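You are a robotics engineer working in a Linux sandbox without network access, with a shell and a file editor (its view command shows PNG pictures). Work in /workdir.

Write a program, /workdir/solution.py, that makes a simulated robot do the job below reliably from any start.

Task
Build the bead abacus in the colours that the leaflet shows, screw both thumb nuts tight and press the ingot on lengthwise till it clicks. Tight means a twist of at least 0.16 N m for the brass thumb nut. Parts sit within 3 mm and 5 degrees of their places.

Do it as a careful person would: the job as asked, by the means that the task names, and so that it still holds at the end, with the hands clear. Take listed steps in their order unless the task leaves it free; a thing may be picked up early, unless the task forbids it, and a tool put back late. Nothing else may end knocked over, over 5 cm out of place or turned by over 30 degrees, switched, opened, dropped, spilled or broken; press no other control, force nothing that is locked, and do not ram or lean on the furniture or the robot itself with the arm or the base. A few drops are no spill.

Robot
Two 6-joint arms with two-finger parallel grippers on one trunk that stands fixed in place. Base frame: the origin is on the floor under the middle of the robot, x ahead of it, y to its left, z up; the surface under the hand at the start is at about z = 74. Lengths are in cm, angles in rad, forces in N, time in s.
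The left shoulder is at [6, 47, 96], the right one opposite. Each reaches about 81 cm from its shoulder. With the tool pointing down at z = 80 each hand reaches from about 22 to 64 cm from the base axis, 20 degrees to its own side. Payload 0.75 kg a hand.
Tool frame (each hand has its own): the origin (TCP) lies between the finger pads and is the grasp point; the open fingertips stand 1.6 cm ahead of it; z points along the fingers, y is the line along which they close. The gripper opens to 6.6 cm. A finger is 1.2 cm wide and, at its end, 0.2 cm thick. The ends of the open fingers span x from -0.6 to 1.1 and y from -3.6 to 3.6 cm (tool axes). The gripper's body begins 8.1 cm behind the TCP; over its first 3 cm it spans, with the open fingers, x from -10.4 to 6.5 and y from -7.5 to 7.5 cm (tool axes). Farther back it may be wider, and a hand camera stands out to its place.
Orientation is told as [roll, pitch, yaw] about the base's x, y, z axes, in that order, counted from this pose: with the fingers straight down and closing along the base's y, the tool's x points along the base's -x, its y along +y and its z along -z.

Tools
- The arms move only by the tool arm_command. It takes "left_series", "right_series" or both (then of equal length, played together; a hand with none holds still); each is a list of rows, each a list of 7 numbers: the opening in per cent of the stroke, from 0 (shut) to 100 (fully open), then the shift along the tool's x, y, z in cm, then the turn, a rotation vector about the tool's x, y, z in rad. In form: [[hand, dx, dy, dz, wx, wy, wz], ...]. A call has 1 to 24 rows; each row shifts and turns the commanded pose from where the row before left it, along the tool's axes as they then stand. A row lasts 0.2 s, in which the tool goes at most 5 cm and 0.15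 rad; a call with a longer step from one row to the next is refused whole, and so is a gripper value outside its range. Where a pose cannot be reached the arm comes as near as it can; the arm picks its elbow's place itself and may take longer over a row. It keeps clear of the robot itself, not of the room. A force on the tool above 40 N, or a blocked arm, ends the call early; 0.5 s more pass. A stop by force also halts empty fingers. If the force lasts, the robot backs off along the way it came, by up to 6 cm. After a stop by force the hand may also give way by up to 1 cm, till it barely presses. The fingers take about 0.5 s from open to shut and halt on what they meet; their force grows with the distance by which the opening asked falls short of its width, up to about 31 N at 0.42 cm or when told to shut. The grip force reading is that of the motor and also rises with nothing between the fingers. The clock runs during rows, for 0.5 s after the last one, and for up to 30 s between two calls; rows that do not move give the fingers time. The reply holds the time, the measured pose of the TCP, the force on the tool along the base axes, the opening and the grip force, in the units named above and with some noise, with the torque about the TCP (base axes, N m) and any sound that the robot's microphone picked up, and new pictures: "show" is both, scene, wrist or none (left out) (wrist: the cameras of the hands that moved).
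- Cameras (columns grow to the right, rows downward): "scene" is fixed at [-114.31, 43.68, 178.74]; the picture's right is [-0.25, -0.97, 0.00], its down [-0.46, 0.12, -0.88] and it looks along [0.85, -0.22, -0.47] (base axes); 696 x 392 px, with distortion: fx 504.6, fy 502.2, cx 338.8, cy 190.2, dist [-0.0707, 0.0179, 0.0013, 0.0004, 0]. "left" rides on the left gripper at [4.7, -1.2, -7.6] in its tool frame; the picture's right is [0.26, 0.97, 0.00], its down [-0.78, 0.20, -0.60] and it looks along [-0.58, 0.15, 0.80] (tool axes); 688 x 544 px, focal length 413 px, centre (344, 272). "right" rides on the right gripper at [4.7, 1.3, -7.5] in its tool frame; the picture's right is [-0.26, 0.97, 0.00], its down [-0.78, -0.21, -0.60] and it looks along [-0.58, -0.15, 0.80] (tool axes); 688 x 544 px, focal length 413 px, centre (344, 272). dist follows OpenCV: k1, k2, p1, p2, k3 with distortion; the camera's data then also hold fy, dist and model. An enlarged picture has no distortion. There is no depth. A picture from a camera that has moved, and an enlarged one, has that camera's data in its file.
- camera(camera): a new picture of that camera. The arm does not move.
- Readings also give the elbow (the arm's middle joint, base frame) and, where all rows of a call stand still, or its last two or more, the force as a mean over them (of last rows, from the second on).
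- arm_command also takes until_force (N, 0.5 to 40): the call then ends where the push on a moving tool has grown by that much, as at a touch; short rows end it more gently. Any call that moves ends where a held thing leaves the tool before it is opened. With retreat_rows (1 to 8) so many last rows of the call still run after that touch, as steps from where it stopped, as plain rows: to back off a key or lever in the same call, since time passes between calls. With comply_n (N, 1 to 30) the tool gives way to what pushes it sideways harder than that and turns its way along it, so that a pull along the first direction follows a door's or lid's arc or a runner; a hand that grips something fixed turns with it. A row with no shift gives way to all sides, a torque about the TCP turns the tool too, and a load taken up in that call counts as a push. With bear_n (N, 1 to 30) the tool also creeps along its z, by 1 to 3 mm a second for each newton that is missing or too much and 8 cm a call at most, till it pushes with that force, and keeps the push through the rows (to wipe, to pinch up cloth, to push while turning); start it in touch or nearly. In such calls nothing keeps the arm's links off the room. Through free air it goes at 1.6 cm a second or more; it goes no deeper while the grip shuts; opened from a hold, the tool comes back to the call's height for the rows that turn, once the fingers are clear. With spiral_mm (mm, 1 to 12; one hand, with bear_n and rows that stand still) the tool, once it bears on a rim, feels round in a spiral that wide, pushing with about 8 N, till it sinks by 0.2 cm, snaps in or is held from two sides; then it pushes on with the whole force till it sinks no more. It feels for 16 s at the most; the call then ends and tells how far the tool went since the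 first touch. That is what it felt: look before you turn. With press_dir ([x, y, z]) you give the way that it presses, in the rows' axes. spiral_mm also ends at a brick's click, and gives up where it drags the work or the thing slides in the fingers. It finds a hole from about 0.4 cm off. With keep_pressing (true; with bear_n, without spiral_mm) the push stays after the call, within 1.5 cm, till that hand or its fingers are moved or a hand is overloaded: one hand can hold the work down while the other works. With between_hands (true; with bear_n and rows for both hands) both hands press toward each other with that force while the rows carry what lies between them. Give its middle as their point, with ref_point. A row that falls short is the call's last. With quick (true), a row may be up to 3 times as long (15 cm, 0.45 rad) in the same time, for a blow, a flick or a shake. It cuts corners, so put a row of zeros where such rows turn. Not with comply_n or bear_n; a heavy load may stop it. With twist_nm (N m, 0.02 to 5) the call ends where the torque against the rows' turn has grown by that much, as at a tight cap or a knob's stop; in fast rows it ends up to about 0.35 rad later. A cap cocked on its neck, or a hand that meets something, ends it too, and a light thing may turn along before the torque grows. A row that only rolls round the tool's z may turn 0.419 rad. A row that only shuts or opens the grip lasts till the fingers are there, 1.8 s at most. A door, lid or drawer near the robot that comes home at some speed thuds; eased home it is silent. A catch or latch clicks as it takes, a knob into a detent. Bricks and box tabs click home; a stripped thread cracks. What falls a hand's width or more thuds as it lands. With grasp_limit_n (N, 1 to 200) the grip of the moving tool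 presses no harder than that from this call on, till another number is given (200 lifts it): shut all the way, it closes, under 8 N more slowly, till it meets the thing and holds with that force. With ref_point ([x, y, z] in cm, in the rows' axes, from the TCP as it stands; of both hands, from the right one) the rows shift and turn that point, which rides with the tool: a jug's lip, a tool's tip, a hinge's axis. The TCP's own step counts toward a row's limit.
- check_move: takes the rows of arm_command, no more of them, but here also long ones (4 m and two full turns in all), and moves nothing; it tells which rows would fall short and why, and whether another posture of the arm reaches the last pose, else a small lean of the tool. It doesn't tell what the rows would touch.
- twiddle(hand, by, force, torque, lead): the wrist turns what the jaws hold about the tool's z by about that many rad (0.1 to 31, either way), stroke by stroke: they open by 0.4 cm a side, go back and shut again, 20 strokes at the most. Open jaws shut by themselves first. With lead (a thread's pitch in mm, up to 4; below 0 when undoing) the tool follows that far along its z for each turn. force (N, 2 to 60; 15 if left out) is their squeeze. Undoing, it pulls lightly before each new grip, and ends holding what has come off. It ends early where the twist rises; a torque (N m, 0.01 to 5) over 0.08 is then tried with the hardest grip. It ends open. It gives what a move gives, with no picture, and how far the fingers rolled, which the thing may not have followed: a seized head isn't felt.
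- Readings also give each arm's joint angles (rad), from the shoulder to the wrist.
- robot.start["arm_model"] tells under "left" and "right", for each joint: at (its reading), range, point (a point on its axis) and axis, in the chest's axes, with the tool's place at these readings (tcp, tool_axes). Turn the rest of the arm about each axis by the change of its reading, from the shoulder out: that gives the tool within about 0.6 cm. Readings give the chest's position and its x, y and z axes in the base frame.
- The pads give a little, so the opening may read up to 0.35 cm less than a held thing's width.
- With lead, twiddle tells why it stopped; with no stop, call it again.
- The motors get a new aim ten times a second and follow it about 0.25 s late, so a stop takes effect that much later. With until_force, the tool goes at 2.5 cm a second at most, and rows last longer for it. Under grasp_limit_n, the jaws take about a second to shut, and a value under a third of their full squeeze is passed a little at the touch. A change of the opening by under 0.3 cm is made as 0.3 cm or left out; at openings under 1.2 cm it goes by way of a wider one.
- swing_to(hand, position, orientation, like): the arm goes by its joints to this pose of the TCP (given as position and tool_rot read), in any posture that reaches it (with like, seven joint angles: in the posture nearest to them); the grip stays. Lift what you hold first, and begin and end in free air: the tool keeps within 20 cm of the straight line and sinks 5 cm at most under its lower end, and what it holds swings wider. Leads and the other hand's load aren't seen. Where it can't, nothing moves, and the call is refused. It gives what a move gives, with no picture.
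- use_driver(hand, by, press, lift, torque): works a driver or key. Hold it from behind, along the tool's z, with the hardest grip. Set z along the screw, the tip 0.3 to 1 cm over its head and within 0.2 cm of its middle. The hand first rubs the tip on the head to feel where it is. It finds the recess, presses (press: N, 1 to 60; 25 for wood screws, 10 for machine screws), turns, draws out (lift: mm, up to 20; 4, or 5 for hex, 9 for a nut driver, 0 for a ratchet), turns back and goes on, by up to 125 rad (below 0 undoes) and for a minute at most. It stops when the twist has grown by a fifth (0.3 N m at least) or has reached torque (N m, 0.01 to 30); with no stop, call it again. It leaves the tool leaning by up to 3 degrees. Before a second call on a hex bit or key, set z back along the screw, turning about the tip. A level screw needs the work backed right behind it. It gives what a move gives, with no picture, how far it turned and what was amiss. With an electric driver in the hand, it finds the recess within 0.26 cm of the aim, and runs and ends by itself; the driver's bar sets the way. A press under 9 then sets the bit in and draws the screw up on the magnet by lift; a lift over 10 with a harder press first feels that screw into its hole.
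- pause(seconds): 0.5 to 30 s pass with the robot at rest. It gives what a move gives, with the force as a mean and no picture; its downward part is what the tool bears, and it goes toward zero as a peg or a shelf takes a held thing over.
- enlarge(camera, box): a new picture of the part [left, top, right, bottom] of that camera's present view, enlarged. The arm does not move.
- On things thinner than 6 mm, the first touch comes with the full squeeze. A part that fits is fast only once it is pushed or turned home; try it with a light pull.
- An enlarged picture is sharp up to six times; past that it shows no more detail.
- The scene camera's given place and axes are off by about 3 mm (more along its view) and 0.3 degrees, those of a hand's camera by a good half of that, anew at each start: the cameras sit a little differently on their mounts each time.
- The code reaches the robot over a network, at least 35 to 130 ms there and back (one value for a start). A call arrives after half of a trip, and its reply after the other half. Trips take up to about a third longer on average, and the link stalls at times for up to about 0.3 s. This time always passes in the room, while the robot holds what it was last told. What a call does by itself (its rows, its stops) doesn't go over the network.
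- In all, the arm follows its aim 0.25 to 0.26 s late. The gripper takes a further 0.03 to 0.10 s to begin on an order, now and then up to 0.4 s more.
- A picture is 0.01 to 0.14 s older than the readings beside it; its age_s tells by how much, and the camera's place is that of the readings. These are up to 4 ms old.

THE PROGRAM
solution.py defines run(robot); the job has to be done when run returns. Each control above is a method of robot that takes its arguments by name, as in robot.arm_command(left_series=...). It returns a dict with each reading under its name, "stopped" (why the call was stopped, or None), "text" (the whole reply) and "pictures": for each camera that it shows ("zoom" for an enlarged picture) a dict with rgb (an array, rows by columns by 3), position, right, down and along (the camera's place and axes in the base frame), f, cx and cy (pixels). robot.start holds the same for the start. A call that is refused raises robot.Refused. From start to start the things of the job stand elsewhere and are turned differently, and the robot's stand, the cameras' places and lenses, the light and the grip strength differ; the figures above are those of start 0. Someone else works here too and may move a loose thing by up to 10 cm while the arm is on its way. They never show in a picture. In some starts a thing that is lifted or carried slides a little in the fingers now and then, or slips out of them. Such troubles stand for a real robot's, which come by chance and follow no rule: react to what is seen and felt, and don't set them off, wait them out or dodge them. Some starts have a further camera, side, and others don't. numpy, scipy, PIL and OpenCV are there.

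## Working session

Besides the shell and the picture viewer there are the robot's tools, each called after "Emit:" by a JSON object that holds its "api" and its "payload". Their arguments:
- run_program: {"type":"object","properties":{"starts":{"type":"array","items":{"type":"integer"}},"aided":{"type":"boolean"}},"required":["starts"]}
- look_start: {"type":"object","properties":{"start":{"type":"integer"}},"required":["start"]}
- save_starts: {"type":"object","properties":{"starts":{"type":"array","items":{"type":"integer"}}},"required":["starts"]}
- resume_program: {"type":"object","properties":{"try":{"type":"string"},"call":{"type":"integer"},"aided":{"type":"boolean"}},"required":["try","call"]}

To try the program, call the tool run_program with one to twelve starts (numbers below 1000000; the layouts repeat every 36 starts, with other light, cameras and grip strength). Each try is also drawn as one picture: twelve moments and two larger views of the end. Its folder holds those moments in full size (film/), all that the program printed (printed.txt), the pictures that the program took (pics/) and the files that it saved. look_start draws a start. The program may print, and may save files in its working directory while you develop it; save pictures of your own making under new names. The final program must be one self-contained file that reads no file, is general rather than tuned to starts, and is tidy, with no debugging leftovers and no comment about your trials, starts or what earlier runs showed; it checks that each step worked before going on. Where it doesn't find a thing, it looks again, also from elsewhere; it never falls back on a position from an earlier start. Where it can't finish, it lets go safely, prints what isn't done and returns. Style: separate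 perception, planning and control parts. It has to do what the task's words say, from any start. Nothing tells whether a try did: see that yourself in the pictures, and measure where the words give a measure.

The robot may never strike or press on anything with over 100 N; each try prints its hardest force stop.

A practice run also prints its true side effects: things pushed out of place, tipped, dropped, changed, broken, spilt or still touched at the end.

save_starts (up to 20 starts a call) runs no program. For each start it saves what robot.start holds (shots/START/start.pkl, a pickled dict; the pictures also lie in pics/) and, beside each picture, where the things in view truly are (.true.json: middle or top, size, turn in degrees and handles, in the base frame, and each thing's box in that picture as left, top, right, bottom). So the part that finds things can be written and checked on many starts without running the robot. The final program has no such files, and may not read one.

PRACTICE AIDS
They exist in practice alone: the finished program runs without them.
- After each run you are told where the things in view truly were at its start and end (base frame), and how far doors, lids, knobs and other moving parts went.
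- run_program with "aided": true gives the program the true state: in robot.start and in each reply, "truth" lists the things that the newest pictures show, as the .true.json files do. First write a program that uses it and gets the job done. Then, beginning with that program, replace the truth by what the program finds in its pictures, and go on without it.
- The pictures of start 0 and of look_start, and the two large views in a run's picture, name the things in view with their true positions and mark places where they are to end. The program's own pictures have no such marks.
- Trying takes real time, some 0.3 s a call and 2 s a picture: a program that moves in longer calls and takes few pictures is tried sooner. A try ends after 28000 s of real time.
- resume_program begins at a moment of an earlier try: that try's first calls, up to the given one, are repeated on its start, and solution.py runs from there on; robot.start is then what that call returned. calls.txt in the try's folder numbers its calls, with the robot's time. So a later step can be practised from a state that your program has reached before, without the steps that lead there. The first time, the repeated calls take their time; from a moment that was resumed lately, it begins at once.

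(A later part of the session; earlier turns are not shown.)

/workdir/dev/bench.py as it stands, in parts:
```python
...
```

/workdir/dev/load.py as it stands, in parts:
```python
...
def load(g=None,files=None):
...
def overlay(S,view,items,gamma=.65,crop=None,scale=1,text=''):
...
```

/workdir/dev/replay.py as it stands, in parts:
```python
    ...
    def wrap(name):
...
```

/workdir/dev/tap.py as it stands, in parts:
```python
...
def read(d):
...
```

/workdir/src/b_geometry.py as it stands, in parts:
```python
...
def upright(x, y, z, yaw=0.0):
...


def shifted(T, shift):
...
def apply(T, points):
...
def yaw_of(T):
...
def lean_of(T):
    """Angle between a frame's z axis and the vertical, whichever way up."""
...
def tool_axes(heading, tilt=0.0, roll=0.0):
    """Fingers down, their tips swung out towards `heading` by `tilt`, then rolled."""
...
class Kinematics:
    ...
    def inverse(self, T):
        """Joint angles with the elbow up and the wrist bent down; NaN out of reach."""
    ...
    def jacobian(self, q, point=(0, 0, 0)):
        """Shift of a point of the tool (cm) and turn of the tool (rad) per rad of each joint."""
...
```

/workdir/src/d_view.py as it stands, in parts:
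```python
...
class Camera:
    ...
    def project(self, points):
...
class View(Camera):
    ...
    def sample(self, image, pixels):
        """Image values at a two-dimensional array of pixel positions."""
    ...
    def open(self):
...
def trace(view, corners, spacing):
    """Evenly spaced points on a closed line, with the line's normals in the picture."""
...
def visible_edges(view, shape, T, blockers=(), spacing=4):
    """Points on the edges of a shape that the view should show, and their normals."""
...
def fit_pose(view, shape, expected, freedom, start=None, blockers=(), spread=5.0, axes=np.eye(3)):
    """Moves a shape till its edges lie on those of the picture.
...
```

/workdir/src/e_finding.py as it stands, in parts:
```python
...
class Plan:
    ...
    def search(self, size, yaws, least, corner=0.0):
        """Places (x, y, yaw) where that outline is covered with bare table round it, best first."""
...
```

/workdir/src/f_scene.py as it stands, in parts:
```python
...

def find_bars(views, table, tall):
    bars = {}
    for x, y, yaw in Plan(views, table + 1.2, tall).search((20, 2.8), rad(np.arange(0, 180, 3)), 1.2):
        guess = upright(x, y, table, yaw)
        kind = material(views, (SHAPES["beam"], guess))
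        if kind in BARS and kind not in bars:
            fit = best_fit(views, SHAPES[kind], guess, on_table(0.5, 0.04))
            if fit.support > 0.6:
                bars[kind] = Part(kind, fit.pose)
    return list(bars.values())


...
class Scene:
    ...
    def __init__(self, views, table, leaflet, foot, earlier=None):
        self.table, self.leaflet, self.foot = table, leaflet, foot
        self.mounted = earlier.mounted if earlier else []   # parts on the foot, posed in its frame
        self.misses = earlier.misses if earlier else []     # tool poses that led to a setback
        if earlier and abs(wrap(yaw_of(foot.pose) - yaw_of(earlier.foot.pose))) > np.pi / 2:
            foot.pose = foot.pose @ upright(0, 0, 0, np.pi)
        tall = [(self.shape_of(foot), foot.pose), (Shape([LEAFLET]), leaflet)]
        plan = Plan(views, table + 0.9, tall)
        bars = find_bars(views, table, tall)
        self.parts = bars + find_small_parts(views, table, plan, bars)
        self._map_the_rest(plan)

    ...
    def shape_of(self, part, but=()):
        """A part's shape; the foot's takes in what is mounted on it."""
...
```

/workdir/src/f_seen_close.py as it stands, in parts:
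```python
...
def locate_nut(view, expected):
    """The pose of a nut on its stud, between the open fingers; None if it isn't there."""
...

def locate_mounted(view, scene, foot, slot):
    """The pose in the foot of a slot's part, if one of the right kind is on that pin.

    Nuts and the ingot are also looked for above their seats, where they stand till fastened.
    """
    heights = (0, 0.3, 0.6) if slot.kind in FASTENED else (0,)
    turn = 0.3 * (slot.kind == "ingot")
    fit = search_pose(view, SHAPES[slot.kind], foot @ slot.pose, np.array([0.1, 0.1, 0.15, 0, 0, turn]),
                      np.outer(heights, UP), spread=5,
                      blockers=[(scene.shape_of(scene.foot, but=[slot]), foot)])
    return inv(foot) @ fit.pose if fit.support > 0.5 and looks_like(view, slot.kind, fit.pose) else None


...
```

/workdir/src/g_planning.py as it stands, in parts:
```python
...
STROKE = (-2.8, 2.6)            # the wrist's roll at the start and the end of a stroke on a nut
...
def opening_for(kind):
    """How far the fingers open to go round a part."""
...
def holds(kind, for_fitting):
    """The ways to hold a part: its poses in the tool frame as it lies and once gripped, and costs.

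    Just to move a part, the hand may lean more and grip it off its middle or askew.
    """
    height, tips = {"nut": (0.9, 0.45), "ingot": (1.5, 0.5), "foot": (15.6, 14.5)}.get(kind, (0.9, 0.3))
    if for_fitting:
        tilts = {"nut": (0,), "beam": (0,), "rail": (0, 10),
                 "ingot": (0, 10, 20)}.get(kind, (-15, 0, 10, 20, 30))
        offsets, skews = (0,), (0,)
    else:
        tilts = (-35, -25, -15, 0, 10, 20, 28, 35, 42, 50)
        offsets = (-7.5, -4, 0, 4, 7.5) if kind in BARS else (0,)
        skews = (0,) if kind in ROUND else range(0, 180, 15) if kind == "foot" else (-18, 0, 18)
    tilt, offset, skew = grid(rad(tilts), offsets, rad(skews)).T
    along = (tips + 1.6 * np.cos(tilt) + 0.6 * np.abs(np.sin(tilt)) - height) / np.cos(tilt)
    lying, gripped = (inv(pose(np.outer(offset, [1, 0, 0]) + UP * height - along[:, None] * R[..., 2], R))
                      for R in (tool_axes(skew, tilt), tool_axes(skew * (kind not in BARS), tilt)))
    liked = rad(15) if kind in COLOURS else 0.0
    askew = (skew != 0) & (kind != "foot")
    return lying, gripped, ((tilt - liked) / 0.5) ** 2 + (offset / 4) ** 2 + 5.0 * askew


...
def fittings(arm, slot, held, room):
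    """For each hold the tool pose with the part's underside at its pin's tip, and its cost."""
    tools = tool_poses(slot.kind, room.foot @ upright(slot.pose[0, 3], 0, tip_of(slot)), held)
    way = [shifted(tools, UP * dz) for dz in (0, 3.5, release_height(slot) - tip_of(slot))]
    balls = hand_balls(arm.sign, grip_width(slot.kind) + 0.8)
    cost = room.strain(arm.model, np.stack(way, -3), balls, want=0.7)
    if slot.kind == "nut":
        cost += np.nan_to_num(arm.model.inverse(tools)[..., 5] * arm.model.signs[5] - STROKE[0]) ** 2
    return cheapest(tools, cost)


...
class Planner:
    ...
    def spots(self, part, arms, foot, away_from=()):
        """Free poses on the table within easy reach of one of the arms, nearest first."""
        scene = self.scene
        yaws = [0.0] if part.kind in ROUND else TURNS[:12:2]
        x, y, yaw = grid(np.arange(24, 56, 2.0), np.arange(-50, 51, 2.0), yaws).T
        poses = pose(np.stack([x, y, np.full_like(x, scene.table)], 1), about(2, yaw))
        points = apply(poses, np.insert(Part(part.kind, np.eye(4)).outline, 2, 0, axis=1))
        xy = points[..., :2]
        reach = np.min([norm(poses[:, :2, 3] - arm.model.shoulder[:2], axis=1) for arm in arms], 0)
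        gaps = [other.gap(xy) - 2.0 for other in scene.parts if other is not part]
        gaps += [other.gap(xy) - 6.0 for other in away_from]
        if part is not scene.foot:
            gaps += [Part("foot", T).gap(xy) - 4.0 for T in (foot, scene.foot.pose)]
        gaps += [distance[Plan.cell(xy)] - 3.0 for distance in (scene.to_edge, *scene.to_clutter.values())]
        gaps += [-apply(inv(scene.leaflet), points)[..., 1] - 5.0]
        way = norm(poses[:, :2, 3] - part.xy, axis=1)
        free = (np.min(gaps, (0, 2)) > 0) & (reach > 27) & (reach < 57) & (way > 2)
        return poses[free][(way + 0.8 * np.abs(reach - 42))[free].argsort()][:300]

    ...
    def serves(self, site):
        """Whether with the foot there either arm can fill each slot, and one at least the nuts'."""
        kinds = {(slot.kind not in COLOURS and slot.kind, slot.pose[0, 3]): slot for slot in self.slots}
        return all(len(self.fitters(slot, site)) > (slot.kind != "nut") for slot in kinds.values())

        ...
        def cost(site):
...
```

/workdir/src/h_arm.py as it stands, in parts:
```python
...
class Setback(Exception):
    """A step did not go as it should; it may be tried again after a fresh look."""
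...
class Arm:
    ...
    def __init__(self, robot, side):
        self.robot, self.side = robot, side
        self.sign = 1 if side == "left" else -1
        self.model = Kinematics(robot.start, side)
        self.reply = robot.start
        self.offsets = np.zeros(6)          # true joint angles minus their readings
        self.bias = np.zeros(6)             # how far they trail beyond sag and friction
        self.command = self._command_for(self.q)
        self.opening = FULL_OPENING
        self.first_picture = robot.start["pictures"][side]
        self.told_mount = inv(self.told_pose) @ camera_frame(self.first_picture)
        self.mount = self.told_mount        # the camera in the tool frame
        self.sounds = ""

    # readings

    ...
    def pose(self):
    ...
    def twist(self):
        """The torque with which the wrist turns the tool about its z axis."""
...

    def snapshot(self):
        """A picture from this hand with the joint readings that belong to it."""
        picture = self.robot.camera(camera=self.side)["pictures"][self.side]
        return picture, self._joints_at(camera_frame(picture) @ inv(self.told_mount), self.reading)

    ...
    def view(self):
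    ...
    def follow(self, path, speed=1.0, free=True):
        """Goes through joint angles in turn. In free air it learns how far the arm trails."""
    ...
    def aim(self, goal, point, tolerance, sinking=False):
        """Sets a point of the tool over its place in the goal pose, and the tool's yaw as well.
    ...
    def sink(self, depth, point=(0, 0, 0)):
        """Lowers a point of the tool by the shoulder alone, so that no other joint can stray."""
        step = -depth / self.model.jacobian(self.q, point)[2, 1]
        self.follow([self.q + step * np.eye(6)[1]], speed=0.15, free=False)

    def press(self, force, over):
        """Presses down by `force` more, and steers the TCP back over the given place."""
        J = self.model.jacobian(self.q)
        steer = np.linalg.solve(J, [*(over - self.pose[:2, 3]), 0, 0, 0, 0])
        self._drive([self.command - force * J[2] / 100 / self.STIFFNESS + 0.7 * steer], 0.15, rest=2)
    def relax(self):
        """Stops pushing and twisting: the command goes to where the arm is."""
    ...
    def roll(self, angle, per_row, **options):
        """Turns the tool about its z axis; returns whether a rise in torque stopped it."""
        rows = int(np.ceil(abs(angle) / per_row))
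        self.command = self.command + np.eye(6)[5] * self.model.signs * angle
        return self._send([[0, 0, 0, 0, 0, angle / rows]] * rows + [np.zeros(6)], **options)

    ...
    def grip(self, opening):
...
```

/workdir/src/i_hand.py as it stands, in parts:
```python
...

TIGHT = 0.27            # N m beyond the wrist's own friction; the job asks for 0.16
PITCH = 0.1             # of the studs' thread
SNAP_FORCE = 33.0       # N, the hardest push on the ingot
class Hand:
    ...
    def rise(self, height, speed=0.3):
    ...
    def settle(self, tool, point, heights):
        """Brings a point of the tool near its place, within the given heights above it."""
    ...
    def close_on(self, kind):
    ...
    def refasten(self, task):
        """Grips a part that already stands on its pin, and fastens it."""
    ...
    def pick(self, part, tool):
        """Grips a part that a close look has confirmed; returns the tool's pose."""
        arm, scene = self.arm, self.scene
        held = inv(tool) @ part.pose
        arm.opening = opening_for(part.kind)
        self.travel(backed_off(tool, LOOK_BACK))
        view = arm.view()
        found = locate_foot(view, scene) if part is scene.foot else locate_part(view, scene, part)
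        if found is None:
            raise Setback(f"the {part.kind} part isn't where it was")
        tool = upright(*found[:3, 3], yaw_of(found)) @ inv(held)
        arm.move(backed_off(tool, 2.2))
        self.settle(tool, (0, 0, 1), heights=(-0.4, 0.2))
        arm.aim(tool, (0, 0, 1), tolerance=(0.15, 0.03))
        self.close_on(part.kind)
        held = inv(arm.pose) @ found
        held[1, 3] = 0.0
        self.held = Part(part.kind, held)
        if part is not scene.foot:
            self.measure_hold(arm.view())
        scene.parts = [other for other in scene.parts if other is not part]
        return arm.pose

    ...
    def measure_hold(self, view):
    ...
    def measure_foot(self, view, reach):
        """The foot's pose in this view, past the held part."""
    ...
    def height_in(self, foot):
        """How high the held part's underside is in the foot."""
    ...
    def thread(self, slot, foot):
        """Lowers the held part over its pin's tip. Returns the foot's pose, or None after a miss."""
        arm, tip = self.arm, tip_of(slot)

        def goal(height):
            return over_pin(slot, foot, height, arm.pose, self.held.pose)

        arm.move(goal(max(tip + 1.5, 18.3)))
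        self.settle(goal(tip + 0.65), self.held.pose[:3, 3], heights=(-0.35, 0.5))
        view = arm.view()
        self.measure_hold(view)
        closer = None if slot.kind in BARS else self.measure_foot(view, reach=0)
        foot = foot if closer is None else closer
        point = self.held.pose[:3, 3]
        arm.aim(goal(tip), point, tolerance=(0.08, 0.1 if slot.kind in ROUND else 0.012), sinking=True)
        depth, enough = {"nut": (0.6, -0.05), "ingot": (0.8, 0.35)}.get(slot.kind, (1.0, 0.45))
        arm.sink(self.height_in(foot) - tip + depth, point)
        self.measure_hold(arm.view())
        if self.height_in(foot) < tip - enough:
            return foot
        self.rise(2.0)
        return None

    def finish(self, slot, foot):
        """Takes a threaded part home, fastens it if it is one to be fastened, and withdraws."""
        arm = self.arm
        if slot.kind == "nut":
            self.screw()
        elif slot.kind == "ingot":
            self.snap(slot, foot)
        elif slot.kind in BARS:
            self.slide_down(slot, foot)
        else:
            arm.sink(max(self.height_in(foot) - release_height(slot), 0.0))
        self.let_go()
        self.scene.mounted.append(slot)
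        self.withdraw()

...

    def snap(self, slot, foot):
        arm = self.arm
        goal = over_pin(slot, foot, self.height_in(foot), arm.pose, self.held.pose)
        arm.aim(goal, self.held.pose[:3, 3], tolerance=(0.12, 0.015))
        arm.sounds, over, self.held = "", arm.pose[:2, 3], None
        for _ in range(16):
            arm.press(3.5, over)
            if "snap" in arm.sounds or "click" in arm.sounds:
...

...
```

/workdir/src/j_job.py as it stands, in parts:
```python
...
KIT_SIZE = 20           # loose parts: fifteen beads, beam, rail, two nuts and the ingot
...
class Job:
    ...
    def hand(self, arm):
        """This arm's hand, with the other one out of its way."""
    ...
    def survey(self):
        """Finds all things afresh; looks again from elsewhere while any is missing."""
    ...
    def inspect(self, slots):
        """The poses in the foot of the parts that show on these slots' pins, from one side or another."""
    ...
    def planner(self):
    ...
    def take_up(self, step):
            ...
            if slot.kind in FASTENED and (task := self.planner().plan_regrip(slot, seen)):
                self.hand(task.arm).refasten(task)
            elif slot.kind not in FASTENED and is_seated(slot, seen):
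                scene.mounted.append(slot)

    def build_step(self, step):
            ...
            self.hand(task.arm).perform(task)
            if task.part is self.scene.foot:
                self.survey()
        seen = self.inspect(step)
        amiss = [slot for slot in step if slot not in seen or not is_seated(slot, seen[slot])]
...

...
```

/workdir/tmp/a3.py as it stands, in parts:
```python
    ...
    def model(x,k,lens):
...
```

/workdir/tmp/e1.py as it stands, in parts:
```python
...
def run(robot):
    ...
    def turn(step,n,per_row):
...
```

```bash
cd /workdir
(OMP_NUM_THREADS=1 OPENBLAS_NUM_THREADS=1 nohup python3 dev/replay.py runs/018_start7 runs/018_start5 > tmp/rep.log 2>&1 &) ; cat src/d_view.py
```

```text
# ---------------------------------------------------------------- perception: pictures


def camera_frame(picture):
    left, _, right = np.linalg.svd(np.stack([picture[k] for k in ("right", "down", "along")], 1))
    return pose(picture["position"], left @ right)


class Camera:
    """The lens that took a picture, set in a given pose."""

    def __init__(self, picture, frame, blockers=()):
        self.focal = picture["f"]
        self.centre = np.array([picture["cx"], picture["cy"]]) - 0.5
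        self.size = np.array(picture["rgb"].shape[1::-1])
        self.frame = frame
        self.blockers = list(blockers)      # (shape, pose) of what stands in the way

    @property
    def eye(self):
        return self.frame[:3, 3]

    def project(self, points):
        local = (points - self.eye) @ self.frame[:3, :3]
        return local[..., :2] / np.maximum(local[..., 2:], 0.5) * self.focal + self.centre

    def inside(self, pixels, border=1):
        return ((pixels >= border) & (pixels < self.size - 1 - border)).all(-1)

    def hidden(self, points, bodies, margin=0.1):
        result = np.zeros(len(points), bool)
        for shape, T in bodies:
            back = inv(T)
            eye, local = apply(back, self.eye), apply(back, points)
            for solid in shape.solids:
                result |= solid.hides(eye, local, margin)
        return result

    def silhouette(self, bodies, grow=0):
        """The pixels that these bodies take up, grown or shrunk by so many."""
        mask = np.zeros(self.size[::-1], np.uint8)
        for shape, T in bodies:
            for solid in shape.solids:
                corners = self.project(apply(T, solid.corners)).round().astype(np.int32)
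                cv2.fillConvexPoly(mask, cv2.convexHull(corners), 1)
        change = cv2.dilate if grow > 0 else cv2.erode
        return change(mask, np.ones((2 * abs(grow) + 1,) * 2, np.uint8)) > 0


class View(Camera):
    """A picture with the pose of the camera that took it."""

    def __init__(self, picture, frame, blockers=()):
        super().__init__(picture, frame, blockers)
        self.rgb = cv2.GaussianBlur(picture["rgb"].astype(np.float32), (0, 0), 0.8)

    def sample(self, image, pixels):
        """Image values at a two-dimensional array of pixel positions."""
        return cv2.remap(image, pixels.astype(np.float32), None, cv2.INTER_LINEAR,
                         borderMode=cv2.BORDER_REPLICATE)

    @cached_property
    def open(self):
        return ~self.silhouette(self.blockers, 6)

    @cached_property
    def tint(self):
        """Log red over green, blue over green, and green, less those of the table nearby."""
        red, green, blue = np.moveaxis(np.log(self.rgb + 4), -1, 0)
        colour = np.dstack([red - green, blue - green, green])
        coarse, usable = np.ascontiguousarray(colour[4::8, 4::8]), self.open[4::8, 4::8]
        teal = usable & (coarse[..., 0] < -0.1) & (coarse[..., 2] > 3.3)
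        table = np.median(coarse[teal], 0) if teal.sum() > 30 else np.float32([-0.24, -0.05, 4.7])
        for blur, tolerance in ((8, [0.15, 0.1, 0.6]), (3, [0.1, 0.07, 0.3])):
            weight = (usable & (np.abs(coarse - table) < tolerance).all(-1)).astype(np.float32)
            table = ((cv2.GaussianBlur(coarse * weight[..., None], (0, 0), blur) + 0.02 * table)
                     / (cv2.GaussianBlur(weight, (0, 0), blur)[..., None] + 0.02))
        return (colour - cv2.resize(table, tuple(self.size))).astype(np.float16)

    @cached_property
    def bare(self):
        """The pixels that show nothing but table, in light or in shadow."""
        tint = np.maximum(self.tint, [-np.inf, -np.inf, 0]).astype(np.float32)
        return norm(tint / np.float32([0.12, 0.1, 0.27]), axis=-1) < 1.15


def trace(view, corners, spacing):
    """Evenly spaced points on a closed line, with the line's normals in the picture."""
    pixels = view.project(corners)
    step = np.roll(pixels, -1, 0) - pixels
    length = norm(step, axis=1) + 1e-9
    reach = np.append(0, np.cumsum(length))
    count = int(np.clip(reach[-1] / spacing, 12, 400))
    along = (np.arange(count) + 0.5) * reach[-1] / count
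    k = np.searchsorted(reach, along) - 1
    share = (along - reach[k]) / length[k]
    depth = np.maximum((corners - view.eye) @ view.frame[:3, 2], 0.5)
    share = share * depth[k] / (share * depth[k] + (1 - share) * np.roll(depth, -1)[k])
    points = corners[k] + share[:, None] * (np.roll(corners, -1, 0) - corners)[k]
    return points, (step[:, ::-1] * [1, -1] / length[:, None])[k]


def visible_edges(view, shape, T, blockers=(), spacing=4):
    """Points on the edges of a shape that the view should show, and their normals."""
    lines = [(apply(T, rim), None) for rim in shape.rims]
    for solid in shape.solids:
        corners = apply(T, solid.corners)
        hull = cv2.convexHull(view.project(corners).astype(np.float32), returnPoints=False)
        lines.append((corners[hull.ravel()], solid))
    traces = [trace(view, corners, spacing) for corners, _ in lines]
    points, normals = (np.vstack(column) for column in zip(*traces))
    owner = np.concatenate([[i] * len(t[0]) for i, t in enumerate(traces)])
    keep = view.inside(view.project(points), 4)
    points, normals, owner = points[keep], normals[keep], owner[keep]
    hidden = view.hidden(points, view.blockers + list(blockers))
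    back = inv(T)
    eye, local = apply(back, view.eye), apply(back, points)
    for i, (_, solid) in enumerate(lines):
        if solid is not None and len(shape.solids) > 1:
            hidden |= (owner != i) & solid.hides(eye, local)
    return points[~hidden], normals[~hidden]


def find_edges(view, pixels, normals, spread):
    """Along each normal: how far off the likeliest edge lies, and its contrast."""
    offsets = np.arange(-np.ceil(2.5 * spread) - 1.5, np.ceil(2.5 * spread) + 1.6, 0.5)
    places = pixels[:, None] + normals[:, None] * offsets[:, None]
    side = normals[:, None, ::-1] * [1, -1]
    profile = sum(view.sample(view.rgb, places + shift * side) for shift in (-1.5, 0, 1.5)) / 3
    step = profile[:, 2:] - profile[:, :-2]
    step -= 0.5 * step.mean(-1, keepdims=True)
    contrast = norm(step, axis=-1) / (profile.mean((1, 2))[:, None] + 25)
    before, peak, after = contrast[:, :-2], contrast[:, 1:-1], contrast[:, 2:]
    offsets = offsets[2:-2]
    peak = peak * ((peak >= before) & (peak >= after))
    best = (np.sqrt(peak) * np.exp(-0.25 * (offsets / spread) ** 2)).argmax(1)
    before, peak, after = (a[np.arange(len(best)), best] for a in (before, peak, after))
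    bend = np.minimum(before - 2 * peak + after, -1e-6)
    return offsets[best] + np.clip(0.25 * (before - after) / bend, -0.25, 0.25), peak


@dataclass
class Fit:
    pose: np.ndarray
    support: float = 0.0        # share of the expected edges that were found in place
    count: int = 0              # how many edge points were in view


def fit_pose(view, shape, expected, freedom, start=None, blockers=(), spread=5.0, axes=np.eye(3)):
    """Moves a shape till its edges lie on those of the picture.

    `freedom` gives the likely error of `expected`: three shifts and three turns, along `axes`.
    """
    T = expected if start is None else start
    axes = np.kron(np.eye(2), axes)
    stiffness = axes / np.maximum(freedom, 1e-4) ** 2 @ axes.T
    for spread in np.append(np.geomspace(max(spread, 1.2), 1.2, 5), [1.0, 1.0]):
        points, normals = visible_edges(view, shape, T, blockers)
        if len(points) < 10:
            return Fit(T)
        pixels = view.project(points)
        miss, contrast = find_edges(view, pixels, normals, spread)
        arm = points - T[:3, 3]
        motions = [np.broadcast_to(axis, arm.shape) for axis in np.eye(3)]
        motions += [np.cross(axis, arm) for axis in np.eye(3)]
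        slope = np.stack([((view.project(points + 1e-4 * motion) - pixels) * normals).sum(1) / 1e-4
                          for motion in motions], 1)
        drift = np.append(T[:3, 3] - expected[:3, 3],
                          rotation_vector(T[:3, :3] @ expected[:3, :3].T))
        trust = 0.3 * contrast**2 / (contrast**2 + 0.04**2)
        step = np.zeros(6)
        for _ in range(4):
            weight = trust / (1 + ((miss - slope @ step) / spread) ** 2) ** 2
            step = np.linalg.solve((slope.T * weight) @ slope + stiffness,
                                   (slope.T * weight) @ miss - stiffness @ drift)
        T = pose(T[:3, 3] + step[:3], rotation(step[3:]) @ T[:3, :3])
    found = (np.abs(miss - slope @ step) < 1.3) & (contrast > 0.03)
    return Fit(T, found.mean(), len(found))
```

```bash
cd /workdir && python3 - <<'E'
import re,numpy as np
for s in (1,3,5,7,8,10):
    side=None; D={}
    for l in open(f'runs/018_start{s}/trace.txt'):
        if 'TASK' in l: side=l.split()[3]
        m=re.search(r'roll (\S+) at (\S+) tw (\S+) F (\S+) w (\S+)',l)
        if m:
            a,at,tw,F,w=map(float,m.groups())
            k='fwd' if a>0.5 and 'STOP' not in l else 'back' if a<-.5 else 'stop' if 'STOP' in l else None
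            if k: D.setdefault((side,k),[]).append(tw)
    print(s,'; '.join('%s %s n%d %.2f±%.2f'%(k[0][0],k[1],len(v),np.median(v),np.std(v)) for k,v in D.items()))
E
grep -n "STOP" runs/018_start{3,5,8,10}/trace.txt | cut -c1-140 | head -30; grep -iE "nut" runs/018_start7/printed.txt | head
```

```text
1 r fwd n21 0.08±0.02; r back n14 -0.07±0.03; r stop n2 -0.20±0.05; l fwd n12 0.08±0.03; l back n8 -0.08±0.02
3 l fwd n20 0.10±0.02; l back n14 -0.07±0.03; l stop n1 -0.16±0.00; r fwd n21 0.07±0.03; r back n14 -0.07±0.02; r stop n3 -0.17±0.06
5 r fwd n21 0.09±0.02; r back n14 -0.08±0.02; r stop n3 -0.16±0.02
7 r fwd n21 0.09±0.03; r back n14 -0.06±0.02; r stop n3 -0.12±0.07
8 l fwd n22 0.08±0.03; l back n16 -0.06±0.03; l stop n4 -0.07±0.06
10 r fwd n21 0.10±0.03; r back n14 -0.08±0.02; r stop n2 -0.16±0.01; l fwd n21 0.09±0.02; l back n14 -0.06±0.02; l stop n3 -0.15±0.05
runs/018_start3/trace.txt:476: 556  882.5   roll 1.800 at -1.241 tw -0.16 F 2.7 w 2.17 [30.33 9.11 93.09] STOP stopped in row 12 (left hand)
runs/018_start3/trace.txt:591: 691 1114.2   roll 1.800 at -1.999 tw -0.29 F 3.4 w 2.17 [27.75 -7.81 92.44] STOP stopped in row 6 (right hand
runs/018_start3/trace.txt:625: 726 1150.5   roll 1.800 at -1.616 tw -0.17 F 0.1 w 2.23 [27.62 -7.80 92.34] STOP stopped in row 2 (right hand
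runs/018_start3/trace.txt:638: 740 1166.7   roll 1.800 at -1.184 tw -0.17 F -0.4 w 1.95 [27.61 -8.01 92.58] STOP stopped in row 3 (right han
runs/018_start5/trace.txt:513: 703 1135.9   roll 1.800 at -2.272 tw -0.20 F 0.1 w 2.27 [26.92 -8.64 92.55] STOP stopped in row 5 (right hand
runs/018_start5/trace.txt:523: 714 1149.5   roll 1.800 at -2.039 tw -0.16 F -0.4 w 2.17 [26.93 -8.61 92.42] STOP stopped in row 3 (right han
runs/018_start5/trace.txt:558: 750 1187.2   roll 1.800 at -1.554 tw -0.16 F -1.0 w 2.03 [27.05 -8.82 92.24] STOP stopped in row 2 (right han
runs/018_start8/trace.txt:481: 614 1030.7   roll 1.800 at -1.341 tw -0.21 F 0.3 w 2.17 [26.45 9.19 92.65] STOP stopped in row 11 (left hand)
runs/018_start8/trace.txt:513: 647 1068.5   roll 1.800 at -0.760 tw -0.06 F 0.4 w 2.23 [26.71 9.16 92.64] STOP stopped in row 3 (left hand):
runs/018_start8/trace.txt:523: 658 1083.4   roll 1.800 at -0.338 tw -0.09 F 0.2 w 0.00 [27.26 9.68 92.73] STOP stopped in row 3 (left hand):
runs/018_start8/trace.txt:588: 804 1343.8   roll 1.800 at -0.797 tw -0.06 F 0.0 w 1.88 [29.46 9.11 92.65] STOP stopped in row 8 (left hand):
runs/018_start10/trace.txt:528: 731 1198.0   roll 1.800 at -2.078 tw -0.18 F 0.2 w 2.18 [27.99 -8.80 92.51] STOP stopped in row 6 (right han
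runs/018_start10/trace.txt:584: 846 1380.9   roll 1.800 at -2.433 tw -0.15 F -1.1 w 2.25 [27.18 -7.71 92.71] STOP stopped in row 2 (right ha
runs/018_start10/trace.txt:680: 972 1599.0   roll 1.800 at -2.326 tw -0.15 F -0.3 w 2.18 [30.45 8.53 92.63] STOP stopped in row 4 (left hand
runs/018_start10/trace.txt:715:1008 1636.6   roll 1.800 at -1.891 tw -0.13 F -0.2 w 2.11 [30.32 8.25 92.30] STOP stopped in row 2 (left hand
runs/018_start10/trace.txt:738:1091 1773.8   roll 1.800 at -2.069 tw -0.25 F 0.9 w 2.18 [31.13 9.65 92.78] STOP stopped in row 3 (left hand)
Not done: the thumb nuts, the ingot
```

```bash
cd /workdir && cat tmp/e1.py; tail -40 runs/020_start3/printed.txt | cut -c1-170; cat tmp/rep.log
```

```text
import os
os.environ['OMP_NUM_THREADS']='1'
import sys,traceback; sys.path.insert(0,'/workdir/dev')
from bench import *
def run(robot):
    S,tap,job,seen=state(robot,'018_start3',684,'locate_nut'); arm=job.busy; hand=S.Hand(arm,job.scene); out=open('exp.txt','w')
    def say(*a): print(*a,file=out,flush=True)
    def tr(w): return min((t for t in tap.last['truth'] if w in t['name']),key=lambda t:t['centre'][1])
    say(seen[:3,3],tr('nut'),tr('foot'),arm.pose[:3,3])
    off=seen[:3,3]-(np.array(tr('nut')['centre'])-[0,0,1.1]); say('off',off)
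    def log(tag=''):
        n,f=tr('nut'),tr('foot'); say(tag,'q %.0f tw %.2f lag %.3f F %.0f w %.2f nut %.0f foot %.0f t%d z %.2f'%(np.degrees(arm.rolled),arm.twist,(arm.command[5]-arm.reading[5])*arm.model.signs[5],arm.push,arm.width,S.wrap(f['yaw']-n['yaw']-150,360),f['yaw'],f['tilt'],arm.pose[2,3]))
    def take(h,dx=0):
        hand.let_go(room=1.5 if arm.width<3 else 0); arm.roll(-1.0-arm.rolled+.01,per_row=.38)
        nut=S.upright(*(np.array(tr('nut')['centre'])-[0,0,1.1]+off)); tool=nut@S.pose(S.UP*h,S.tool_axes(S.yaw_of(arm.pose)+np.pi)); tool=tool@S.pose([-dx,0,0])
        hand.settle(tool,(0,0,1),heights=(-.1,.1)); arm.aim(tool,(0,0,1),tolerance=(.08,.2)); arm.grip(0.); say('h %.2f'%(arm.pose[2,3]-nut[2,3]),'grasp',tap.last['right_grasp_force'])
    def press(F):
        over=arm.pose[:2,3]
        for _ in range(5):
            if arm.push<F-1.5: arm.press(min(4,F-arm.push),over)
    def turn(step,n,per_row):
        for _ in range(n): arm.roll(step,per_row=per_row); log()
    def rel(): return S.wrap(tr('foot')['yaw']-tr('nut')['yaw']-150,360)
    for h,F,per,nm in ((2.0,7,.03,.22),(2.0,7,.03,.28),(2.0,7,.06,.28),(2.0,3,.03,.28),(2.2,7,.03,.28),(1.85,7,.03,.28),(2.0,7,.03,.36),(2.0,11,.03,.28)):
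        say('=== h',h,'F',F,'per',per,'twist',nm)
        try:
            for _ in range(4):
                if rel()<-15: break
                take(1.9); press(7); arm.roll(-.6,per_row=.1); arm.relax(); log('loosened')
            take(h); press(F); log('start'); st=arm.roll(np.radians(-rel())+.6,per_row=per,twist_nm=nm); log('STOP' if st else 'ran')
            hand.let_go(room=1.5); log('open')
        except S.Setback as e: say('SETBACK',e); log()
        except Exception: traceback.print_exc(file=out); break
```

```bash
cd /workdir && python3 - <<'E'
import re
def sub(f,a,b,cnt=1):
    s=open(f).read(); assert s.count(a)>=1,(f,a); open(f,'w').write(s.replace(a,b,cnt))
H='src/i_hand.py'
sub(H,'''TIGHT = 0.27            # N m beyond the wrist's own friction; the job asks for 0.16
''','''TIGHT = 0.16            # N m, the least twist on a nut
SEATING = 0.08          # N m, the twist that shows a nut to have met the rail
''')
sub(H,'''        closer = None if slot.kind in BARS else self.measure_foot(view, reach=0)
        foot = foot if closer is None else closer
        point = self.held.pose[:3, 3]
        arm.aim(goal(tip), point, tolerance=(0.08, 0.1 if slot.kind in ROUND else 0.012), sinking=True)
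        depth, enough = {"nut": (0.6, -0.05), "ingot": (0.8, 0.35)}.get(slot.kind, (1.0, 0.45))
        arm.sink(self.height_in(foot) - tip + depth, point)
        self.measure_hold(arm.view())
        if self.height_in(foot) < tip - enough:
            return foot
        self.rise(2.0)
        return None
''','''        closer = self.measure_foot(view, reach=0) if slot.kind in ROUND else None
        foot = foot if closer is None else closer
        point = self.held.pose[:3, 3]
        arm.aim(goal(tip), point, tolerance=(0.08, 0.1 if slot.kind in ROUND else 0.012), sinking=True)
        depth, enough = {"nut": (0.6, None), "ingot": (0.8, 0.35)}.get(slot.kind, (1.0, 0.45))
        short = arm.sink(self.height_in(foot) - tip + depth, point)
        if slot.kind == "nut":
            threaded = self.start_nut(foot, touching=short > 0.2)
        else:
            self.measure_hold(arm.view())
            threaded = self.height_in(foot) < tip - enough
        if not threaded:
            self.rise(2.0)
        return foot if threaded else None
''')
s=open(H).read()
a=s.index('    def snap(self'); 
s=s[:a]+'''    def snap(self, foot):
        """Sets the threaded ingot lengthwise, and presses harder and harder till it clicks."""
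        arm = self.arm
        skew, self.held = wrap(yaw_of(inv(foot) @ arm.pose @ self.held.pose), np.pi), None
        if abs(skew) > 0.02:
            arm.roll(skew, per_row=0.1)
        over = arm.pose[:2, 3]
        for _ in range(16):
            arm.press(3.5, over)
            if "snap" in arm.sounds or "click" in arm.sounds:
                return
            if arm.push > SNAP_FORCE:
                break
        raise Setback("the ingot doesn't click")

    # screwing

    def start_nut(self, foot, touching):
        """Gives the nut a first turn, and tries with a light pull whether its thread has caught."""
        arm = self.arm
        nut, self.held = self.held, None
        if not touching:
            arm.sink(0.5)
        arm.roll(0.7, per_row=0.15)
        before, height = arm.view(), arm.pose[2, 3]
        for _ in range(4):
            if arm.pose[2, 3] < height + 0.35:
                arm.sink(-0.6)
        caught = came_along(before, arm.view(), (self.scene.shape_of(self.scene.foot), foot),
                            (SHAPES["nut"], arm.pose @ nut.pose))
        if caught:
            arm.sink(arm.pose[2, 3] - height + 0.3)
        self.held = nut
        return caught

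    def take_nut(self, nut):
        """Winds the open hand back and grips the nut on its stud, right on the wrist's axis.

        Two looks from opposite sides cancel the camera's errors. Returns the nut's pose.
        """
        arm, offsets = self.arm, []
        for roll in (STROKE[0] + np.pi, STROKE[0]):
            arm.roll(roll - arm.rolled, per_row=0.38)
            arm.roll_frictions.append(abs(arm.twist))
            seen = locate_nut(arm.view(), nut)
            if seen is not None:
                offsets.append(seen[:2, 3] - apply(arm.pose, (0, 0, 1))[:2])
        if not offsets:
            raise Setback("the nut doesn't show on its stud")
        nut = upright(*(apply(arm.pose, (0, 0, 1))[:2] + np.mean(offsets, 0)), nut[2, 3])
        tool = nut @ pose(UP * 2.05, tool_axes(yaw_of(arm.pose) + np.pi))
        if lean_of(arm.pose) > 0.03 or abs(arm.pose[2, 3] - tool[2, 3]) > 0.2:
            self.settle(tool, (0, 0, 1), heights=(-0.2, 0.2))
        arm.aim(tool, (0, 0, 1), tolerance=(0.08, 0.2))
        self.close_on("nut")
        return nut

    def screw(self):
        """Turns the gripped nut down, stroke by stroke, and then tight with a fresh grip."""
        arm, seated, margin = self.arm, False, 0.05
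        nut, self.held = upright(*(arm.pose @ self.held.pose)[:3, 3]), None
        for _ in range(16):
            start = arm.rolled
            with suppress(Lost):
                torque = self.tighten() if seated else 0.0
                if torque > TIGHT + margin:
                    return
                if torque > SEATING:
                    margin *= 0.7
                else:
                    seated = self.run_down()
            arm.relax()
            arm.grip(opening_for("nut"))
            nut = self.take_nut(shifted(nut, -UP * PITCH * (arm.rolled - start) / (2 * np.pi)))
        raise Setback("the nut doesn't come tight")

    def run_down(self):
        """One stroke; returns whether the nut has met the rail."""
        arm = self.arm
        for _ in range(3):
            if (left := STROKE[1] - arm.rolled) > 0.1:
                if arm.roll(min(left, 2.75), per_row=0.15, twist_nm=SEATING) or arm.torque > SEATING + 0.03:
                    return True
        return False

    def tighten(self):
        """One slow turn under a light push, till the fingers creep on the nut. Returns the twist."""
        self.arm.press(5.0, self.arm.pose[:2, 3])
        self.arm.roll(0.8, per_row=0.05)
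        return self.arm.torque
'''
open(H,'w').write(s)
sub(H,'self.snap(slot, foot)','self.snap(foot)')
sub(H,'''        held = inv(tool) @ part.pose
        arm.opening = opening_for(part.kind)
''','''        held = inv(tool) @ part.pose
        arm.opening, arm.sounds = opening_for(part.kind), ""
''')
A='src/h_arm.py'
sub(A,'''        self.sounds = ""

''','''        self.roll_frictions = []            # twists that it took to roll the empty hand
        self.sounds = ""

''')
sub(A,'''    def snapshot(self):''','''    @property
    def torque(self):
        """What of that twist reaches the thing between the fingers."""
        return self.twist - np.median(self.roll_frictions or 0.1)

    def snapshot(self):''')
sub(A,'''        """Lowers a point of the tool by the shoulder alone, so that no other joint can stray."""
        step = -depth / self.model.jacobian(self.q, point)[2, 1]
        self.follow([self.q + step * np.eye(6)[1]], speed=0.15, free=False)
''','''        """Lowers a point of the tool by the shoulder alone, so that no other joint can stray.

        Returns by how much it fell short.
        """
        step, goal = -depth / self.model.jacobian(self.q, point)[2, 1], self.pose[2, 3] - depth
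        self.follow([self.q + step * np.eye(6)[1]], speed=0.15, free=False)
        return self.pose[2, 3] - goal
''')
C='src/f_seen_close.py'
sub(C,'''def locate_mounted(''','''def came_along(before, after, body, held):
    """Whether a body near the held one has moved with the camera, rather than stayed behind."""
    points, normals = visible_edges(before, *body, blockers=[held])
    near = norm(points - held[1][:3, 3], axis=1).argsort()[:120]
    across = normals[near, None] * np.arange(-8, 9)[:, None]
    moved, stayed = (view.project(points[near])[:, None] + across for view in (before, after))
    errors = [norm(after.sample(after.rgb, pixels) - before.sample(before.rgb, moved), axis=-1).mean()
              for pixels in (moved, stayed)]
    return errors[0] < errors[1]


def locate_mounted(''')
P='src/g_planning.py'
sub(P,'''        tilts = {"nut": (0,), "beam": (0,), "rail": (0, 10),
                 "ingot": (0, 10, 20)}.get(kind, (-15, 0, 10, 20, 30))
''','''        tilts = (-15, 0, 10, 20, 30) if kind in COLOURS else (0, 10) if kind == "rail" else (0,)
''')
sub(P,'''    """For each hold the tool pose with the part's underside at its pin's tip, and its cost."""
''','''    """For each hold the tool pose with the part's underside at its pin's tip, and its cost.

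    For a nut the camera should see the abacus from the side, and the wrist have room to turn.
    """
''')
sub(P,'''        cost += np.nan_to_num(arm.model.inverse(tools)[..., 5] * arm.model.signs[5] - STROKE[0]) ** 2
''','''        rolled = np.nan_to_num(arm.model.inverse(tools)[..., 5] * arm.model.signs[5])
        cost += 8 * (tools[..., :3, 0] @ room.foot[:3, 0]) ** 2 + 10 * np.maximum(rolled - 0.8, 0) ** 2
''')
sub(P,'''one at least the nuts'."""''','''one at least those on top."""''')
sub(P,'''> (slot.kind != "nut") for''','''> (slot.kind not in FASTENED) for''')
F='src/f_scene.py'
sub(F,'''        bars = find_bars(views, table, tall)
''','''        bars = find_bars(views, table, tall, set(BARS) - {slot.kind for slot in self.mounted})
''')
sub(F,'def find_bars(views, table, tall):','def find_bars(views, table, tall, kinds):')
sub(F,'if kind in BARS and kind not in bars:','if kind in kinds and kind not in bars:')
J='src/j_job.py'
sub(J,'''        scene = self.scene
        if len(scene.parts) + len(scene.mounted) >= KIT_SIZE:
            return
        for slot, seen in self.inspect([slot for slot in step if slot not in scene.mounted]).items():
''','''        scene = self.scene
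        missing = Counter(slot.kind for slot in self.planner().slots) - Counter(p.kind for p in scene.parts)
        slots = [slot for slot in step if slot not in scene.mounted and slot.kind in missing]
        for slot, seen in self.inspect(slots).items():
''')
sub(J,'''                self.hand(task.arm).refasten(task)
''','''                self.hand(task.arm).refasten(task)
                return self.survey()
''')
sub(J,'''            if task.part is self.scene.foot:
                self.survey()
''','''            if task.part is self.scene.foot or task.slot and task.slot.kind == "nut":
                self.survey()
''')
E
cat tmp/rep.log; ls runs/018_start7/cases.pkl
```

```text
Setback: the leaflet can't be read
Setback: a part slipped out of the right hand
Setback: the left arm was stopped in row 11 (left hand): the force on the tool passed its limit at 41 N (the readings are from after the stop); the commanded pose is now the measured one
Setback: a part is missing or out of reach
Setback: a part is missing or out of reach
Setback: a part is missing or out of reach
Setback: a part is missing or out of reach
Not done: the thumb nuts, the ingot
Setback: the green part isn't where it was
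Setback: the beam part doesn't show between the fingers
Setback: a part slipped out of the right hand
Setback: the right hand doesn't get to where it should
Setback: the right hand doesn't get to where it should
Setback: the right hand doesn't get to where it should
Setback: the right hand doesn't get to where it should
Not done: the thumb nuts, the ingot
runs/018_start7/cases.pkl
```

```bash
cd /workdir && sed -i 's|rows = int(np.ceil(abs(angle) / per_row))|rows = int(abs(angle) / per_row) + 1|' src/h_arm.py && grep -n "doesn't show" -B12 -A6 runs/018_start5/trace.txt | cut -c1-150; grep -n "slipped" -A24 runs/018_start5/trace.txt | cut -c1-150; sed -n 1,19p runs/018_start7/trace.txt | cut -c1-150
```

```text
301- 436  694.3   foot sup 0.82 n 667 [0.15 0.12 -0.20][0.4 -0.1 -0.3]  -true[-0.27 0.04 -0.20]
302- 436  694.3   mounted red sup 0.97 n 37 [-0.02 -0.01 -0.03][0.0 -0.0 -0.0]
303- 436  694.3   mounted green sup 1.00 n 36 [0.03 0.00 -0.02][-0.0 0.0 0.0]
304- 436  694.3   mounted red sup 0.94 n 31 [-0.01 -0.05 0.02][0.0 0.0 -0.0]
305- 436  694.3 SEEN 3 of 3 seated 3
306- 436  694.3 TASK left beam [69.0 30.7] tilt 35 cost 8.0 to [54 32]
307- 437  700.1   travel [65 28 81] err [0.1 0.2 0.3] 5.8s
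308- 438  700.1   part beam sup 0.78 n 288 [-0.05 0.07 -0.19][0.0 -0.0 -0.1] 
309- 440  703.3   settle in 1 [-0.23 -0.20 0.11]
310- 442  705.3   aim off 0.06 in 2 lean 35.2
311- 443  706.4   grip w 2.62
312- 444  706.4   held sup 0.16 n 218 x9 NONE
313: 444  706.4 !!!! SETBACK in pick : the beam part doesn't show between the fingers
314- 447  714.4   travel [30 45 104] err [0.0 -0.0 0.2] 4.5s
315- 477  763.6 SURVEY rounds 4 foot [28.3 -0.0] 78 {'rail': 1, 'beam': 1, 'yellow': 3, 'ingot': 1, 'nut': 2} mounted 12
316- 477  763.6 TASK left beam [69.4 31.1] tilt 20 cost 2.4 to [54 34]
317- 478  771.5   travel [64 28 82] err [0.0 -0.0 -0.1] 7.9s
318- 479  771.5   part beam sup 1.00 n 243 [0.09 -0.04 -0.18][-0.0 0.0 0.0] 
319- 481  774.8   settle in 1 [-0.05 0.08 -0.05]
568: 761 1200.9 !!!! SETBACK in roll : a part slipped out of the right hand
569- 765 1209.1   travel [30 -45 104] err [0.1 0.1 -0.1] 4.1s
570- 795 1257.2 SURVEY rounds 5 foot [27.3 -0.4] 79 {'rail': 1, 'ingot': 1, 'nut': 1} mounted 17
571- 795 1257.2 TASK right nut [40.3 -19.8] tilt 0 cost 2.9 slot [-8.3 16.6]
572- 796 1263.2   travel [40 -20 82] err [-0.1 0.0 -0.1] 6.0s
573- 797 1263.2   part nut sup 0.66 n 56 x9 [-0.09 -0.12 -0.00][-0.0 -0.0 0.0] 
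574- 799 1266.5   settle in 1 [0.03 -0.09 0.09]
575- 799 1266.5   aim off 0.09 in 0 lean 0.1
576- 800 1267.6   grip w 2.27
577- 801 1267.6   held sup 0.83 n 58 [-0.18 -0.09 2.24] d[-0.15 -0.09 0.12][-0.1 -0.7 -0.0]
578- 804 1276.9   travel [26 -3 101] err [-0.0 -0.2 -0.1] 6.8s
579- 805 1276.9   held sup 0.85 n 61 [-0.06 -0.19 2.13] d[0.12 -0.11 -0.11][-0.0 -1.1 -0.0]
580- 805 1276.9   foot sup 0.89 n 486 [0.15 0.53 -0.25][-0.0 -0.5 0.0]  -true[-0.45 0.21 -0.25]
581- 807 1280.7 !!!! SETBACK in settle : the right hand doesn't get to where it should
582- 810 1289.8   travel [40 -20 80] err [0.0 0.1 -0.1] 7.3s
583- 817 1302.7   travel [30 -45 104] err [0.1 0.0 -0.1] 3.0s
584- 847 1353.0 SURVEY rounds 6 foot [27.4 0.2] 79 {'rail': 1, 'ingot': 1, 'nut': 1} mounted 17
585- 847 1353.0 TASK right nut [40.4 -19.9] tilt 0 cost 2.9 slot [-8.3 16.6]
586- 848 1359.5   travel [40 -20 82] err [-0.1 0.0 0.2] 6.5s
587- 849 1359.5   part nut sup 0.71 n 55 x9 [0.06 -0.23 -0.01][0.0 -0.0 0.0] 
588- 851 1362.9   settle in 1 [0.19 0.07 0.05]
589- 852 1363.8   aim off 0.07 in 1 lean 0.4
590- 853 1365.0   grip w 2.27
591- 854 1365.0   held sup 0.86 n 59 [-0.07 -0.08 2.16] d[-0.11 -0.08 0.07][-0.1 -0.5 -0.0]
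592- 857 1374.2   travel [26 -3 101] err [0.1 -0.2 0.1] 6.7s
  31   54.1 CAL True [2.4 0.9 -1.5 -5.2 -2.3 2.2][-0.12 -0.13 0.15] [-0.8 0.2 -0.3 0.6 -0.4 -3.5][-0.18 0.05 0.11]
  31   54.1 SURVEY rounds 1 foot [53.6 -15.9] 96 {'beam': 1, 'rail': 1, 'green': 4, 'red': 5, 'nut': 2, 'ingot': 1, 'yellow': 3, 'white': 3} mounted 0
  32   66.9   travel [57 7 109] err [-0.3 -0.2 0.1] 12.8s
  33   66.9 leaflet [None, None, None, None, None]
  34   70.5   travel [30 45 104] err [0.0 0.1 0.1] 3.6s
  35   74.2   travel [52 -12 107] err [-0.2 0.0 -0.2] 3.7s
  36   74.2 leaflet ['wgw', 'www', 'wgw', 'www', None]
  37   77.5   travel [56 -27 105] err [0.2 0.0 -0.2] 3.3s
  38   77.5 leaflet [None, 'www', 'wgw', None, None]
  39   82.0   travel [47 1 98] err [-0.2 0.1 0.2] 4.5s
  40   82.0 leaflet [None, 'www', 'wgw', None, 'www']
  41   86.9   travel [30 -45 104] err [0.0 -0.1 0.1] 4.9s
  42   90.0   travel [58 23 106] err [0.2 -0.2 0.0] 3.1s
  43   90.0 leaflet [None, 'www', 'wgw', None, 'www']
  44   92.1   travel [61 14 102] err [-0.1 -0.0 0.1] 2.1s
  45   92.1 leaflet [None, 'www', 'wgw', None, 'www']
  45   92.1 !!!! SETBACK in attempt : the leaflet can't be read
  49   99.9   travel [30 45 104] err [0.0 0.1 -0.1] 3.4s
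  79  150.2 SURVEY rounds 2 foot [53.6 -16.0] 95 {'beam': 1, 'rail': 1, 'nut': 2, 'red': 5, 'yellow': 3, 'white': 3, 'green': 4, 'ingot': 1} mounted 0
```

```bash
cd /workdir && cat src/b_geometry.py | sed -n 1,75p; cat > tmp/l7.py <<'E'
import sys,re; sys.path.insert(0,'/workdir/dev')
from load import *; from tap import *
S=load(); tap=Tap(None,'runs/018_start7',log=False); keep=[]
f=S.read_leaflet
def g(views,leaflet):
    r=f(views,leaflet); keep.append((views[-1],leaflet)); print(r, leaflet[:3,3], np.degrees(S.yaw_of(leaflet)))
    if len(keep)==7: raise End('ok')
    return r
S.read_leaflet=g
try: S.run(tap)
except End as e: print(e)
ims=[]
for v,L in keep[:5]+keep[6:]:
    fit=S.fit_pose(v,S.SHEET_SHAPE,L,np.array([0.5, 0.5, 0.2, 0.01, 0.01, 0.02]),spread=8)
    ims.append(overlay(S,v,[(S.SHEET_SHAPE,fit.pose)],scale=.6,text='%.2f %d'%(fit.support,fit.count)))
cv2.imwrite('tmp/l7.png',np.vstack([np.hstack(ims[:3]),np.hstack(ims[3:6])]))
print([t for t in tap.old[0][2]['truth'] if 'leaf' in t['name']])
E
OMP_NUM_THREADS=1 python3 tmp/l7.py
```

```text
# ---------------------------------------------------------------- geometry

DOWN = np.diag([-1.0, 1.0, -1.0])       # tool axes with the fingers straight down
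UP = np.array([0.0, 0.0, 1.0])


def rotation(vector):
    return cv2.Rodrigues(np.asarray(vector, float))[0]


def rotation_vector(matrix):
    return Rotation.from_matrix(matrix).as_rotvec()


def about(axis, angle):
    """Rotations about the x, y or z axis (0, 1, 2); takes an array of angles too."""
    angle = np.asarray(angle, float)
    i, j = (axis + 1) % 3, (axis + 2) % 3
    R = np.zeros(angle.shape + (3, 3))
    R[..., axis, axis] = 1
    R[..., i, i] = R[..., j, j] = np.cos(angle)
    R[..., j, i] = np.sin(angle)
    R[..., i, j] = -np.sin(angle)
    return R


def pose(position=(0, 0, 0), R=np.eye(3)):
    position, R = np.asarray(position, float), np.asarray(R, float)
    T = np.zeros(np.broadcast_shapes(position.shape[:-1], R.shape[:-2]) + (4, 4))
    T[..., :3, :3], T[..., :3, 3], T[..., 3, 3] = R, position, 1
    return T


def upright(x, y, z, yaw=0.0):
    return pose([x, y, z], about(2, yaw))


def shifted(T, shift):
    return pose(T[..., :3, 3] + shift, T[..., :3, :3])


def apply(T, points):
    return np.asarray(points, float) @ np.swapaxes(T[..., :3, :3], -1, -2) + (
        T[:3, 3] if T.ndim == 2 else T[..., None, :3, 3])


def yaw_of(T):
    return np.arctan2(T[1, 0], T[0, 0])


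def lean_of(T):
    """Angle between a frame's z axis and the vertical, whichever way up."""
    return np.arccos(min(abs(T[2, 2]), 1.0))


def wrap(angle, period=2 * np.pi):
    return (angle + period / 2) % period - period / 2


def grid(*axes):
    return np.stack(np.meshgrid(*axes, indexing="ij"), -1).reshape(-1, len(axes))


def outline_gap(xy, T, size, corner=0.0):
    """Distance of points outside (positive) or inside a rectangle with rounded corners."""
    local = np.abs((xy - T[:2, 3]) @ T[:2, :2]) - np.divide(size[:2], 2) + corner
    return norm(np.maximum(local, 0), axis=-1) + np.minimum(local.max(-1), 0) - corner


def tool_axes(heading, tilt=0.0, roll=0.0):
    """Fingers down, their tips swung out towards `heading` by `tilt`, then rolled."""
    return about(2, heading) @ about(1, -np.asarray(tilt)) @ DOWN @ about(2, roll)


class Kinematics:
[None, None, None, None, None] [69.   -5.35 74.  ] -91.0
[('white', 'green', 'white'), ('white', 'white', 'white'), ('white', 'green', 'white'), ('white', 'white', 'white'), None] [69.   -5.35 74.  ] -91.0
[None, ('white', 'white', 'white'), ('white', 'green', 'white'), None, None] [69.   -5.35 74.  ] -91.0
[None, ('white', 'white', 'white'), ('white', 'green', 'white'), None, ('white', 'white', 'white')] [69.   -5.35 74.  ] -91.0
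[None, ('white', 'white', 'white'), ('white', 'green', 'white'), None, ('white', 'white', 'white')] [69.   -5.35 74.  ] -91.0
[None, ('white', 'white', 'white'), ('white', 'green', 'white'), None, ('white', 'white', 'white')] [69.   -5.35 74.  ] -91.0
Setback: the leaflet can't be read
[('red', 'green', 'red'), ('white', 'red', 'white'), ('green', 'white', 'green'), ('red', 'green', 'red'), ('yellow', 'yellow', 'yellow')] [69.   -7.35 74.  ] -91.0
ok
[]
```

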